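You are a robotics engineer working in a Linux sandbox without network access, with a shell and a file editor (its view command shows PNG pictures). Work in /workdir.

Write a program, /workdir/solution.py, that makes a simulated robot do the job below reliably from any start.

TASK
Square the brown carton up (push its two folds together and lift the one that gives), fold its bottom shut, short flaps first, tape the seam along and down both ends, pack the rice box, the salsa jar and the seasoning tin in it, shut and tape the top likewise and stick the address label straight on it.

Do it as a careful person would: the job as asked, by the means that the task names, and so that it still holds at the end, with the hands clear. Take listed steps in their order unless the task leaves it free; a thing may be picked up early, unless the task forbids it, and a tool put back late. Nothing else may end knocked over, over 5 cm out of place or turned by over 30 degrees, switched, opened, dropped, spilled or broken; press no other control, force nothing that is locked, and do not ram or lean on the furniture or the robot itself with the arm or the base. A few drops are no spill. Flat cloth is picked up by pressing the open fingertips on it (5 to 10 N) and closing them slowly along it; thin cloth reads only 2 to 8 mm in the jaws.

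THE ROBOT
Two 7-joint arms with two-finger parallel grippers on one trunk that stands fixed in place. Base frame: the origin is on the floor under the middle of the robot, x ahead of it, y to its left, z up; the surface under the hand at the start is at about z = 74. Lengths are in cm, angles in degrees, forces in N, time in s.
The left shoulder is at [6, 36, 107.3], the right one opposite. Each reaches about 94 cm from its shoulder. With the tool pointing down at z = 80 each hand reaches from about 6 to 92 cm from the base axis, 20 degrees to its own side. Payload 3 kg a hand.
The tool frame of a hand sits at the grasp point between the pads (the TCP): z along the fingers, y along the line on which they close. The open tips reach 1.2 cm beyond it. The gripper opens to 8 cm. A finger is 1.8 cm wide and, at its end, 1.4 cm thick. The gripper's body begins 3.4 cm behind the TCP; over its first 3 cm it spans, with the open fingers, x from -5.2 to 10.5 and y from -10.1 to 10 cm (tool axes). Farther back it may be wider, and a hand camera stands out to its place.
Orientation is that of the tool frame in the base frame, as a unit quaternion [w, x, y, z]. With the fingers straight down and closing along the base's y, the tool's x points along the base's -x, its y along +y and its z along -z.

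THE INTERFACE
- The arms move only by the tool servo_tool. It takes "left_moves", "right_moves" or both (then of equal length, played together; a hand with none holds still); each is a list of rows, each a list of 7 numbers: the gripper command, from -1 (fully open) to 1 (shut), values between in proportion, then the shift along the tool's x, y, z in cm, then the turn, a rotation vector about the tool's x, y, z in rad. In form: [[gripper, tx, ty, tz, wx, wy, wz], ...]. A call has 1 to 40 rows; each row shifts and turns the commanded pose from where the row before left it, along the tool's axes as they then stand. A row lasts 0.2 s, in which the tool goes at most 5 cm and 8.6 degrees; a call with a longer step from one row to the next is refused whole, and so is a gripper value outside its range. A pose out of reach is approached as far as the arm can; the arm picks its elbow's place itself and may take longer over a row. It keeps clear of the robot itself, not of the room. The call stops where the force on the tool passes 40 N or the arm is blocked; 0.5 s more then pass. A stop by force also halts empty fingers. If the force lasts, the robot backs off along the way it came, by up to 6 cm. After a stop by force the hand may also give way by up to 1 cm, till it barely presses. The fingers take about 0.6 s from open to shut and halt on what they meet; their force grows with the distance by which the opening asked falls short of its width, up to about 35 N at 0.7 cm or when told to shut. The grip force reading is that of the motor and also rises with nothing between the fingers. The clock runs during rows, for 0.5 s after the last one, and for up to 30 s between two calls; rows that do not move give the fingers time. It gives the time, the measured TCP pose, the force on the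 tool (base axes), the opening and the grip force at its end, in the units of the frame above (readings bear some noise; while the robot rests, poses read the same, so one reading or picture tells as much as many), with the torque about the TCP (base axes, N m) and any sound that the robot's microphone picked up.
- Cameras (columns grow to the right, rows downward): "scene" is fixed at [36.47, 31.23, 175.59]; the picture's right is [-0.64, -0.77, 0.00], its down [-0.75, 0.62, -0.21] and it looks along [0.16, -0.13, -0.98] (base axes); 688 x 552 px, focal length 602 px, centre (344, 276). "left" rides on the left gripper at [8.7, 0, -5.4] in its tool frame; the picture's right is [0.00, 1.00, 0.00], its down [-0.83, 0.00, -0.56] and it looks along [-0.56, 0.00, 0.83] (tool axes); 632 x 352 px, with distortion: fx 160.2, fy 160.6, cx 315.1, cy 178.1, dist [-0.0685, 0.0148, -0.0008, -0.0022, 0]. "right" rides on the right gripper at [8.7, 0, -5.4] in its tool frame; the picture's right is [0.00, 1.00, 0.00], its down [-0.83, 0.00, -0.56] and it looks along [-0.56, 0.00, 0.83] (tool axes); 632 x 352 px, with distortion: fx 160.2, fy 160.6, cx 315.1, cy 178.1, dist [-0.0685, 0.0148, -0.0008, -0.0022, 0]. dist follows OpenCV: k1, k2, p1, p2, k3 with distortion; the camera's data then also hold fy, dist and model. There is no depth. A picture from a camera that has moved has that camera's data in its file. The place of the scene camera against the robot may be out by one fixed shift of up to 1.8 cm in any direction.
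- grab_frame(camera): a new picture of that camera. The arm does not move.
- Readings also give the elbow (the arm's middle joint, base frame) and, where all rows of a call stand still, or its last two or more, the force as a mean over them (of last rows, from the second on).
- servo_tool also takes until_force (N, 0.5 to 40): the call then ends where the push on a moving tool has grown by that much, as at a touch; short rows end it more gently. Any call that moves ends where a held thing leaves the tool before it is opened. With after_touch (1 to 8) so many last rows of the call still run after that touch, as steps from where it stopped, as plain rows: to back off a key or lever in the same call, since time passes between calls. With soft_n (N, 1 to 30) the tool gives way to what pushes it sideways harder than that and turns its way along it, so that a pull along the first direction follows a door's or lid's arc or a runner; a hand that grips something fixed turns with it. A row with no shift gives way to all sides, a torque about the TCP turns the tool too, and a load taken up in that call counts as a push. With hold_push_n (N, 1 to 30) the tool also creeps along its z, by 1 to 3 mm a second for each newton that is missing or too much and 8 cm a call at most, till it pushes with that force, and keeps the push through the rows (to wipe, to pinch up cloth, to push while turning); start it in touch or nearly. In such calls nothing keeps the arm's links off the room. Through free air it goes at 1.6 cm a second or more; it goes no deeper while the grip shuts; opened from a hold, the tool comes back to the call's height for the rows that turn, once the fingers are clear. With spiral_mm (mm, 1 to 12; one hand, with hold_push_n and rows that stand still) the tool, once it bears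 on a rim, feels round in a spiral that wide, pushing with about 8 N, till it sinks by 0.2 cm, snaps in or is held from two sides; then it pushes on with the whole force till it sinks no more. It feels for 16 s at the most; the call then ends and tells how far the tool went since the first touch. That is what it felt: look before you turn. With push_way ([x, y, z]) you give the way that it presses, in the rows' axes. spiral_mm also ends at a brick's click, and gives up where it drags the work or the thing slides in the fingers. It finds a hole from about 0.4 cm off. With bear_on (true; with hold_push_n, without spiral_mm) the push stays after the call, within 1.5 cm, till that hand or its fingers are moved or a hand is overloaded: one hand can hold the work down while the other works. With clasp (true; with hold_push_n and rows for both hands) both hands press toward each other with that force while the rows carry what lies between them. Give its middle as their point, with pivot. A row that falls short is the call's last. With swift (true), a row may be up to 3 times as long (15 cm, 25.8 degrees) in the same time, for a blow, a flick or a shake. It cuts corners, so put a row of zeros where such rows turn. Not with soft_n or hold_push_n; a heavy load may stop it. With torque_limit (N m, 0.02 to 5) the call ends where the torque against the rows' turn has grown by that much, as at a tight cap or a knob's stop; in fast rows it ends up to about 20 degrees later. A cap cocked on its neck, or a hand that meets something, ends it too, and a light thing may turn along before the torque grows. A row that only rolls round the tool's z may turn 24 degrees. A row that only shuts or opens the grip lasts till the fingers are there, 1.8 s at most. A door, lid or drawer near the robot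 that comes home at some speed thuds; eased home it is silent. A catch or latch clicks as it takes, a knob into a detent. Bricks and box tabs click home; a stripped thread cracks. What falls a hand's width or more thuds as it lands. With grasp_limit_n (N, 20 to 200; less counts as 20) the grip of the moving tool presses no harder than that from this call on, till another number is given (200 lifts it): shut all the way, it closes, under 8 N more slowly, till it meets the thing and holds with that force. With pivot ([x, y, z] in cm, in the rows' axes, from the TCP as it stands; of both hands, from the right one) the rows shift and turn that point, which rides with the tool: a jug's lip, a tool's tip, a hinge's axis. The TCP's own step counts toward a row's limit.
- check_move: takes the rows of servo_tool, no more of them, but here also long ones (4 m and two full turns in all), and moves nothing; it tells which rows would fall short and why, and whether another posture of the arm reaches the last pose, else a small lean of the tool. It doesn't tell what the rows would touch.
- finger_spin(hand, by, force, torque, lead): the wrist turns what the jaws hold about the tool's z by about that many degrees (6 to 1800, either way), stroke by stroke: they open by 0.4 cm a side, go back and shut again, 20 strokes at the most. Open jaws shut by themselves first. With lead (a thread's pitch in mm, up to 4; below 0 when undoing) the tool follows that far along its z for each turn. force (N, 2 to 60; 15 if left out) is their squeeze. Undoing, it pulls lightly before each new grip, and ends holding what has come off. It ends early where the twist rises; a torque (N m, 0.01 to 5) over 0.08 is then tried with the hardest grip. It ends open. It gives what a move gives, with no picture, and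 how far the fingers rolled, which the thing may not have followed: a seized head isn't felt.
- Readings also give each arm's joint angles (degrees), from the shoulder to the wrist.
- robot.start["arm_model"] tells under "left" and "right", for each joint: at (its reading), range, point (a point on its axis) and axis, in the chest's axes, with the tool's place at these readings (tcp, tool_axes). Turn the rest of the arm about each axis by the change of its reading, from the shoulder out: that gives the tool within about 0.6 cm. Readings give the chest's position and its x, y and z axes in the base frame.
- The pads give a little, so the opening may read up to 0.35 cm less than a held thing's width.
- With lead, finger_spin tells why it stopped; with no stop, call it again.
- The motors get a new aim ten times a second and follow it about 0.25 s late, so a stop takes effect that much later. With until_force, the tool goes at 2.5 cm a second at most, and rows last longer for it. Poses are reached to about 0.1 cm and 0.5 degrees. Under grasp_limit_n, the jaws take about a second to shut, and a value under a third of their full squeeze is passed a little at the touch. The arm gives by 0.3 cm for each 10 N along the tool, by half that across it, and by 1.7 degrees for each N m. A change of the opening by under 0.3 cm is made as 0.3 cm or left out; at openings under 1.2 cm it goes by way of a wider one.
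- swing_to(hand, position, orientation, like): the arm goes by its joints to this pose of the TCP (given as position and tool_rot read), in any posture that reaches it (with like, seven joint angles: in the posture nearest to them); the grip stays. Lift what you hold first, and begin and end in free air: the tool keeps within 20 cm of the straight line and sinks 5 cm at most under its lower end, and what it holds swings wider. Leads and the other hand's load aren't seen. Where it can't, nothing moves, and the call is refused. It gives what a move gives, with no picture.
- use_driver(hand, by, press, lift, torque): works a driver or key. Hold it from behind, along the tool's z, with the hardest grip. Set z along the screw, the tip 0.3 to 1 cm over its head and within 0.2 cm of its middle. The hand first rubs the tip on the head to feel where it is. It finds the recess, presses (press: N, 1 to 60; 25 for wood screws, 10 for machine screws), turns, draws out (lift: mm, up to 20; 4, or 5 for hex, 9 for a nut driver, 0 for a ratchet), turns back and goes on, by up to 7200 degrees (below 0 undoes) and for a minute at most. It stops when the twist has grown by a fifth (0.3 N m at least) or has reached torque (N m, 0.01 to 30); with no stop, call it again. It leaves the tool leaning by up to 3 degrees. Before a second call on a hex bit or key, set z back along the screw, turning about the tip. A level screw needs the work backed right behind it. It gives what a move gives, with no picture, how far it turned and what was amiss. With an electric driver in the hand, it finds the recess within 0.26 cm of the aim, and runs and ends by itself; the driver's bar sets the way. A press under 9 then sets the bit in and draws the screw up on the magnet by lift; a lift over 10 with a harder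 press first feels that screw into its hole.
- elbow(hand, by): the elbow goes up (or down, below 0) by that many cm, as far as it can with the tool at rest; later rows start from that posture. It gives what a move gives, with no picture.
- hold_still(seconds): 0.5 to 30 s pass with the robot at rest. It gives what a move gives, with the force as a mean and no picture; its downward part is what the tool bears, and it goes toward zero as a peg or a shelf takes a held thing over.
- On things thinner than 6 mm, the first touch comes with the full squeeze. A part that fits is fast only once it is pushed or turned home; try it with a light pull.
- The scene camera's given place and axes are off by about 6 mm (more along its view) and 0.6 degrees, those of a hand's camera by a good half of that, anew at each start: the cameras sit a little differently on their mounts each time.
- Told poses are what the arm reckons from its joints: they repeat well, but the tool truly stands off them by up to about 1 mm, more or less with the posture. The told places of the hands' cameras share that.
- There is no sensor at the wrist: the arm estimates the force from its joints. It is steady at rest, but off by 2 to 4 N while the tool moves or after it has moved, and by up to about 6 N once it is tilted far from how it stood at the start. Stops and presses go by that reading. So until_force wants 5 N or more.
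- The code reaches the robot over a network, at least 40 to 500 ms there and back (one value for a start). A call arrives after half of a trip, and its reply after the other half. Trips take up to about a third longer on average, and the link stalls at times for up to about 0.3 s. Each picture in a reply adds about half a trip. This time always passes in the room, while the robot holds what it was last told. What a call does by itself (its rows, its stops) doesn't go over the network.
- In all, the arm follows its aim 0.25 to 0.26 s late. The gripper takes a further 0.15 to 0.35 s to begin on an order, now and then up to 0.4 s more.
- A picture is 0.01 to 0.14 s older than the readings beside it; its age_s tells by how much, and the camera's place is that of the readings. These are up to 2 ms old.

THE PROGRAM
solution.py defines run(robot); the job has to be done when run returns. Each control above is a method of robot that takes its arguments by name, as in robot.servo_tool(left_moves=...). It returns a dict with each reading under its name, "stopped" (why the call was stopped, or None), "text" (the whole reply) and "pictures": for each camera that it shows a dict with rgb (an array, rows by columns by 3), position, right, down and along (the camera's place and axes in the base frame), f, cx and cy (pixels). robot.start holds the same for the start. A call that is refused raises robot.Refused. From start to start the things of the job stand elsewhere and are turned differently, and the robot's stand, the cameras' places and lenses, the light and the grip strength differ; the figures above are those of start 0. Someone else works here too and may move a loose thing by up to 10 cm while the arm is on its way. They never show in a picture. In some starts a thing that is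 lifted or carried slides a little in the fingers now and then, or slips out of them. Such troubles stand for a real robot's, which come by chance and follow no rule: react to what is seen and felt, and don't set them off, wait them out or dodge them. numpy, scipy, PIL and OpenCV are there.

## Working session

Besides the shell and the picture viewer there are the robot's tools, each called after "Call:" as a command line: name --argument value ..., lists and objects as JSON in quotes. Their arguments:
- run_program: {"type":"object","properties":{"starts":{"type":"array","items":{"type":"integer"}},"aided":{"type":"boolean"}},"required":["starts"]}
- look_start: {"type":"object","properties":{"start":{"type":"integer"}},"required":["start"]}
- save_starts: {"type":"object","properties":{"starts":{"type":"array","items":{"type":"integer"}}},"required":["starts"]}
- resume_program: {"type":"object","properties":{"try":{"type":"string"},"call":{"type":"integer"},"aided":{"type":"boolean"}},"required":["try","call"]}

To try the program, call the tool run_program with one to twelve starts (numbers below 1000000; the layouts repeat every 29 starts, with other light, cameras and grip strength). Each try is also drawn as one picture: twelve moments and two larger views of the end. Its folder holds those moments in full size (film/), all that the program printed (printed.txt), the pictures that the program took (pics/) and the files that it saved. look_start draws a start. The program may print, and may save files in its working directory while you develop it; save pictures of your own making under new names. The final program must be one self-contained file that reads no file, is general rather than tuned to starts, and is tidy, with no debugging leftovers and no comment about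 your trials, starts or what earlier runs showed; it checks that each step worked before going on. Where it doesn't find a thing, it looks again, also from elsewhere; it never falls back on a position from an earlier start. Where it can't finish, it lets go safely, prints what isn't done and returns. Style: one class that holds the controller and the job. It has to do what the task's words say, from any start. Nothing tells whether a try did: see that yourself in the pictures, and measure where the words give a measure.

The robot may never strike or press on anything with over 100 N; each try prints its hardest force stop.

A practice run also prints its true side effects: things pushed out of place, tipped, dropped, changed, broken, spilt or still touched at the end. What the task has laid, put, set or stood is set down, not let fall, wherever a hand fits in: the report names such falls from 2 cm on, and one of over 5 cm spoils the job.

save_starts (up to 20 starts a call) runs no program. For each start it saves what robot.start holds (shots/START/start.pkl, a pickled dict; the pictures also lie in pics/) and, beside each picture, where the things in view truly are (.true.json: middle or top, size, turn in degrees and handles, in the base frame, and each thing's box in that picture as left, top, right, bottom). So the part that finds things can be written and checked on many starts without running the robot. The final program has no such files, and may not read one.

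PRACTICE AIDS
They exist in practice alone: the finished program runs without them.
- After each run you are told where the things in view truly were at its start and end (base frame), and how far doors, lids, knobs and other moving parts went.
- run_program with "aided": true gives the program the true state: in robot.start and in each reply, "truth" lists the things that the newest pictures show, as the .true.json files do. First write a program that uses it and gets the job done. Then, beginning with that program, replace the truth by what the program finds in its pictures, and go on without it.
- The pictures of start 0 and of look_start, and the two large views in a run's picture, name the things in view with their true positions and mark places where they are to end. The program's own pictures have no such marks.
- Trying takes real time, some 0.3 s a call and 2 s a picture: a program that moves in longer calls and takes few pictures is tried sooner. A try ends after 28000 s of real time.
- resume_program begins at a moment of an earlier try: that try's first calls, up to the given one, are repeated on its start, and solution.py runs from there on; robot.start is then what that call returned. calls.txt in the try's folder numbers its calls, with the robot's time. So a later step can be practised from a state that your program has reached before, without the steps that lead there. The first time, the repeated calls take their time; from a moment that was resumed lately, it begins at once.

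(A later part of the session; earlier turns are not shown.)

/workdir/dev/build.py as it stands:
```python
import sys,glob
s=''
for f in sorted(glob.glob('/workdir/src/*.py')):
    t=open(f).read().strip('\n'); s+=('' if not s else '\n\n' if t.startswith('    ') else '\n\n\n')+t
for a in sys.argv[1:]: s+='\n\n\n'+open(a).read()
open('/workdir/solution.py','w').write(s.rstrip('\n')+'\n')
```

Call:
resume_program --try "094_start202" --call 230 --aided true

```text
start 202: the program ran to its end; ended at 643 s after 112 calls; force stops 0; side effects: rice box was let fall 3 cm into its place; picture: runs/095_start202/film.png
truly, at the start (base frame, cm): rice box middle [50.7, 58.5, 77.6], turned -49.0 degrees; brown carton inside top [47.0, 24.0, 82.3], turned -90.0 degrees; salsa jar middle [41.0, -9.8, 77.5], turned -90.0 degrees; seasoning tin middle [65.2, 42.9, 77.7], turned -22.0 degrees; address label middle [62.0, 53.0, 81.5], turned -90.0 degrees; brown carton back wall middle [51.5, 8.0, 75.1], turned to 178.0 degrees (shut 90.0, open 0.0); brown carton back bottom flap middle [42.4, 8.0, 75.1], turned to 0.0 degrees (shut 90.0, open 0.0); brown carton back top flap middle [60.6, 8.0, 75.1], turned to 0.0 degrees (shut 90.0, open 0.0); brown carton front bottom flap middle [42.4, 24.0, 74.2], turned to 0.0 degrees (shut 90.0, open 0.0); brown carton left wall middle [51.5, 27.5, 74.8], turned to 2.0 degrees (shut 90.0, open 0.0); brown carton left bottom flap middle [42.8, 27.5, 74.8], turned to 0.0 degrees (shut 90.0, open 0.0); brown carton front top flap middle [60.6, 24.0, 74.2], turned to 0.0 degrees (shut 90.0, open 0.0); red tape gun middle [55.4, -18.1, 76.9], turned 10.0 degrees; brown carton left top flap middle [60.2, 27.5, 74.8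], turned to 0.0 degrees (shut 90.0, open 0.0); label feeder middle [64.6, 53.0, 77.7], turned -90.0 degrees
truly, at the end (base frame, cm): brown carton middle [53.7, 19.5, 79.2], turned 14.0 degrees; rice box middle [59.6, 13.3, 76.7], turned -75.0 degrees; brown carton inside top [55.6, 11.6, 74.8], turned 14.0 degrees; address label middle [62.0, 53.0, 81.5], turned -90.0 degrees; brown carton front top flap middle [54.3, 16.9, 87.3], turned to 42.1 degrees (shut 90.0, open 0.0); brown carton back top flap middle [56.9, 6.7, 86.9], turned to 50.6 degrees (shut 90.0, open 0.0); brown carton left top flap middle [48.3, 9.8, 84.1], turned to 86.9 degrees (shut 90.0, open 0.0); brown carton right top flap middle [63.1, 13.4, 84.1], turned to 87.6 degrees (shut 90.0, open 0.0); brown carton back wall middle [57.7, 3.7, 79.2], turned to 90.6 degrees (shut 90.0, open 0.0); red tape gun middle [55.5, -18.0, 76.9], turned 10.0 degrees; brown carton left wall middle [44.3, 8.8, 79.2], turned to 89.4 degrees (shut 90.0, open 0.0); brown carton front bottom flap middle [54.6, 15.6, 74.2], turned to 90.0 degrees (shut 90.0, open 0.0); brown carton back bottom flap middle [56.7, 7.6, 74.2], turned to 90.0 degrees (shut 90.0, open 0.0); label feeder middle [64.6, 53.0, 77.7], turned -90.0 degrees
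truly, parts that move: brown carton back wall turns from 90 (shut) to 0 (open) degrees: 178 at the start, 45 to 178 on the way, 90.6 at the end; brown carton back bottom flap turns from 90 (shut) to 0 (open) degrees: 0 at the start, 0 to 90.3 on the way, 90 at the end; brown carton back top flap turns from 90 (shut) to 0 (open) degrees: 0 at the start, -43.2 to 90.3 on the way, 50.6 at the end; brown carton front bottom flap turns from 90 (shut) to 0 (open) degrees: 0 at the start, 0 to 90.3 on the way, 90 at the end; brown carton left wall turns from 90 (shut) to 0 (open) degrees: 2 at the start, 2 to 135 on the way, 89.4 at the end; brown carton left bottom flap turns from 90 (shut) to 0 (open) degrees: 0 at the start, 0 to 162.8 on the way, 89.7 at the end; brown carton front top flap turns from 90 (shut) to 0 (open) degrees: 0 at the start, -43.4 to 87.9 on the way, 42.1 at the end; brown carton left top flap turns from 90 (shut) to 0 (open) degrees: 0 at the start, -83.7 to 96.6 on the way, 86.9 at the end
9 None
10 None
11 None
12 None
```

```bash
cd /workdir && python dev/build.py && python dev/lint.py; wc -l solution.py; sed -n 1,140p solution.py
```

```text
unused def run
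blank runs [] one blank before def [589]
no docstring ['folds', '__init__', 'grasp_costs', 'spot_costs']
1838 solution.py
"""Erect a carton, tape its bottom, pack it, tape its top and label it.

Lengths are in cm and angles in degrees. A pose is a 4 x 4 matrix, a way is a list of poses, and
a place is (x, y, yaw) on the table.
"""
import collections
import contextlib
import heapq
import itertools
import re
import time
from functools import partial

import cv2
import numpy as np
from scipy.spatial import ConvexHull
from scipy.spatial.transform import Rotation

HANDS = ("left", "right")
SIDE = {"left": 1, "right": -1}
OTHER = {"left": "right", "right": "left"}
X, Y, Z = np.eye(3)
TABLE = 74.0
HIGH = 112.0            # a hand at this height is above everything on the table
TIP = 1.2               # the fingertips reach this far beyond the TCP
OPEN = 8.0
UNFIT = 20.0            # a plan that costs this much cannot be carried out
AHEAD = np.array([(-1, 0, 20)])     # a half plane (a, b, c) holds the points with ax + by + c < 0


def shift(x=0.0, y=0.0, z=0.0):
    pose = np.eye(4)
    pose[:3, 3] = x, y, z
    return pose


def turn(axis, angle):
    pose = np.eye(4)
    pose[:3, :3] = Rotation.from_rotvec(np.asarray(axis) * np.radians(angle)).as_matrix()
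    return pose


def frame(place, z=TABLE):
    return shift(place[0], place[1], z) @ turn(Z, place[2])


def pointing(fingers, camera):
    """The tool's orientation with its fingers and its camera's side along these unit vectors."""
    pose = np.eye(4)
    pose[:3, :3] = np.column_stack([camera, np.cross(fingers, camera), fingers])
    return pose


def at_height(pose, z):
    return shift(z=z - pose[2, 3]) @ pose


def apply(pose, points):
    return np.asarray(points) @ np.swapaxes(pose[..., :3, :3], -1, -2) + pose[..., None, :3, 3]


def wrap(angle, period=360):
    return (angle + period / 2) % period - period / 2


def sin(angle):
    return np.sin(np.radians(angle))


def cos(angle):
    return np.cos(np.radians(angle))


def stretch(ways, step, angle):
    """Fill in ways that are played together, so that no step or turn is longer than given."""
    filled = {hand: [way[0]] for hand, way in ways.items()}
    for ends in zip(*(zip(way, way[1:]) for way in ways.values())):
        moves = [(b[:3, 3] - a[:3, 3], Rotation.from_matrix(a[:3, :3].T @ b[:3, :3]).as_rotvec())
                 for a, b in ends]
        count = int(np.ceil(max(max(np.linalg.norm(move) / step, np.degrees(np.linalg.norm(spin)) / angle)
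                                for move, spin in moves) - 1e-6)) or 1
        shares = np.arange(1, count + 1)[:, None] / count
        for way, (a, _), (move, spin) in zip(filled.values(), ends, moves):
            poses = np.tile(a, (count, 1, 1))
            poses[:, :3, 3] += shares * move
            poses[:, :3, :3] = a[:3, :3] @ Rotation.from_rotvec(shares * spin).as_matrix()
            way.extend(poses)
    return {hand: np.array(way) for hand, way in filled.items()}


def jacobian(tool, points, axes):
    """The tool's shift in metres and its turn, for a turn of each joint."""
    return np.concatenate([np.cross(axes, tool[:, None, :3, 3] - points) / 100, axes], 2)


def stray(poses):
    """How far a swing through these poses leaves the straight line, as a share of what the robot allows."""
    points = poses[..., :3, 3]
    line = np.linspace(points[..., 0, :], points[..., -1, :], points.shape[-2], axis=-2)
    sunk = line[..., 2].min(-1) - points[..., 2].min(-1)
    return np.maximum(np.linalg.norm(points - line, axis=-1).max(-1) / 20, sunk / 5)


def block(pose, low, high):
    """An obstacle: a box between two corners in the axes of a pose."""
    low, high = np.array(low, float), np.array(high, float)
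    return np.linalg.inv(pose @ shift(*(low + high) / 2)), (high - low) / 2


def clearance(balls, blocks):
    """The gap between each ball (x, y, z, radius) and the nearest block."""
    gap = np.full(balls.shape[:-1], 99.0)
    for inverse, half in blocks:
        out = np.abs(balls[..., :3] @ inverse[:3, :3].T + inverse[:3, 3]) - half
        gap = np.minimum(gap, np.linalg.norm(np.maximum(out, 0), axis=-1) + np.minimum(out.max(-1), 0))
    return gap - balls[..., 3]


def apart(first, second):
    """The least gap between two sets of balls as they move."""
    a, b = first[:, :, None], second[:, None]
    return (np.linalg.norm(a[..., :3] - b[..., :3], axis=-1) - a[..., 3] - b[..., 3]).min()


def crowding(gap, wanted):
    """A cost that rises as a gap falls below the wanted one, and rules out an overlap."""
    return 4 * np.clip(1 - gap / wanted, 0, None) ** 2 + UNFIT * (gap < 0)


def cheapest(options):
    """The best of some (choice, costs), or None.

    The costs are iterators, read only as far as needed. The longer the search lasts, the more it
    favours the options that it knows most about.
    """
    heaps = collections.defaultdict(list)
    heaps[0] = sorted((next(costs), index, choice, costs) for index, (choice, costs) in enumerate(options))
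    begun = time.process_time()
    while any(heaps.values()) and time.process_time() < begun + 150:
        haste = 0.4 + (time.process_time() - begun) / 12
```

```bash
cd /workdir && sed -n 580,594p solution.py; ls src; tail -c 200 src/b_sight.py | cat -A | tail -5; head -3 src/b_ways.py; cat dev/build.py
```

```text
    near = table_edge(views, points, np.degrees(np.arctan2(*-things["flat"][1::-1])) + np.arange(-50, 50))
    if near is None:
        return around(things, 0)
    edges = [table_edge(views, points, [angle]) or (angle, apply(turn(Z, -angle), points)[:, 0].max())
             for angle in near[0] + np.arange(0, 360, 90)]
    return np.array([(cos(angle), sin(angle), -distance) for angle, distance in edges])


# The hands' ways in the carton's frame: x runs along the seam, away from the robot, and z up from the table.
# A script is a list of moves; each is the length of its steps and a list of (left, right) poses, in which
# None holds a hand still.

def touching(point, orientation, part=(0, 0, TIP)):
    """The pose in which a part of the tool, given in its own axes, is at a point."""
    return shift(*point) @ orientation @ shift(*np.negative(part))
a_head.py
a_models.py
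b_sight.py
b_ways.py
c_motion.py
d_job.py
 (angle, apply(turn(Z, -angle), points)[:, 0].max())$
             for angle in near[0] + np.arange(0, 360, 90)]$
    return np.array([(cos(angle), sin(angle), -distance) for angle, distance in edges])$


# The hands' ways in the carton's frame: x runs along the seam, away from the robot, and z up from the table.
import sys,glob
s=''
for f in sorted(glob.glob('/workdir/src/*.py')):
    t=open(f).read().strip('\n'); s+=('' if not s else '\n\n' if t.startswith('    ') else '\n\n\n')+t
for a in sys.argv[1:]: s+='\n\n\n'+open(a).read()
open('/workdir/solution.py','w').write(s.rstrip('\n')+'\n')
```

```bash
cd /workdir && python - <<'E'
p='src/b_ways.py'; s=open(p).read()
s=s.replace("# None holds a hand still.\n\ndef touching","# None holds a hand still.\n\n\ndef touching"); open(p,'w').write(s)
E
python dev/build.py && python dev/lint.py; cp -r src /tmp/src_096; tail -30 solution.py; python -c "
for s in range(2001,2040): print(s,s%29,end='; ')"
```

```text
unused def run
blank runs [] one blank before def []
no docstring ['folds', '__init__', 'grasp_costs', 'spot_costs']

        return_gun = "put the tape gun back", self.return_gun, self.gun_is_home
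        return [("find the things", self.survey, lambda: len(self.table) > 1 and "gun" in self.places),
                ("square the carton up", self.square, became("flat", "tall")),
                ("stand it on its top", self.upturn, became("tall", "tube")),
                ("fold its bottom", perform(folding_bottom()), became("tube", "bottom folded")),
                ("tape its bottom", partial(self.tape, UPTURNED), partial(self.taped, "bottom folded", "bottom taped")),
                return_gun,
                ("turn it on its side", self.turn_over, became("bottom taped", "on its side")),
                ("turn it upright", self.turn_over, became("on its side", "open")),
                ("spread its top flaps", perform(spreading()), became("open", "spread")),
                *((f"pack the {name}", partial(self.pack, name), partial(self.packed, name)) for name in GOODS),
                ("fold its top", perform(folding_top()), became("spread", "top folded")),
                ("tape its top", partial(self.tape, UPRIGHT), partial(self.taped, "top folded", "top taped")),
                return_gun,
                ("lay the label on it", self.stick_label, self.labelled),
                ("press the label down", self.press_label, self.labelled)]

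    def work(self):
        """Do the steps in their order, and say what is left if one fails."""
        steps = self.steps()
        for index, (_, step, worked) in enumerate(steps):
            trouble = self.attempt(step, worked)
            if trouble:
                print(f"Not done ({trouble}):", "; ".join(what for what, _, _ in steps[index:]))
                return


def run(robot):
    Packer(robot).work()
2001 0; 2002 1; 2003 2; 2004 3; 2005 4; 2006 5; 2007 6; 2008 7; 2009 8; 2010 9; 2011 10; 2012 11; 2013 12; 2014 13; 2015 14; 2016 15; 2017 16; 2018 17; 2019 18; 2020 19; 2021 20; 2022 21; 2023 22; 2024 23; 2025 24; 2026 25; 2027 26; 2028 27; 2029 28; 2030 0; 2031 1; 2032 2; 2033 3; 2034 4; 2035 5; 2036 6; 2037 7; 2038 8; 2039 9; 
```

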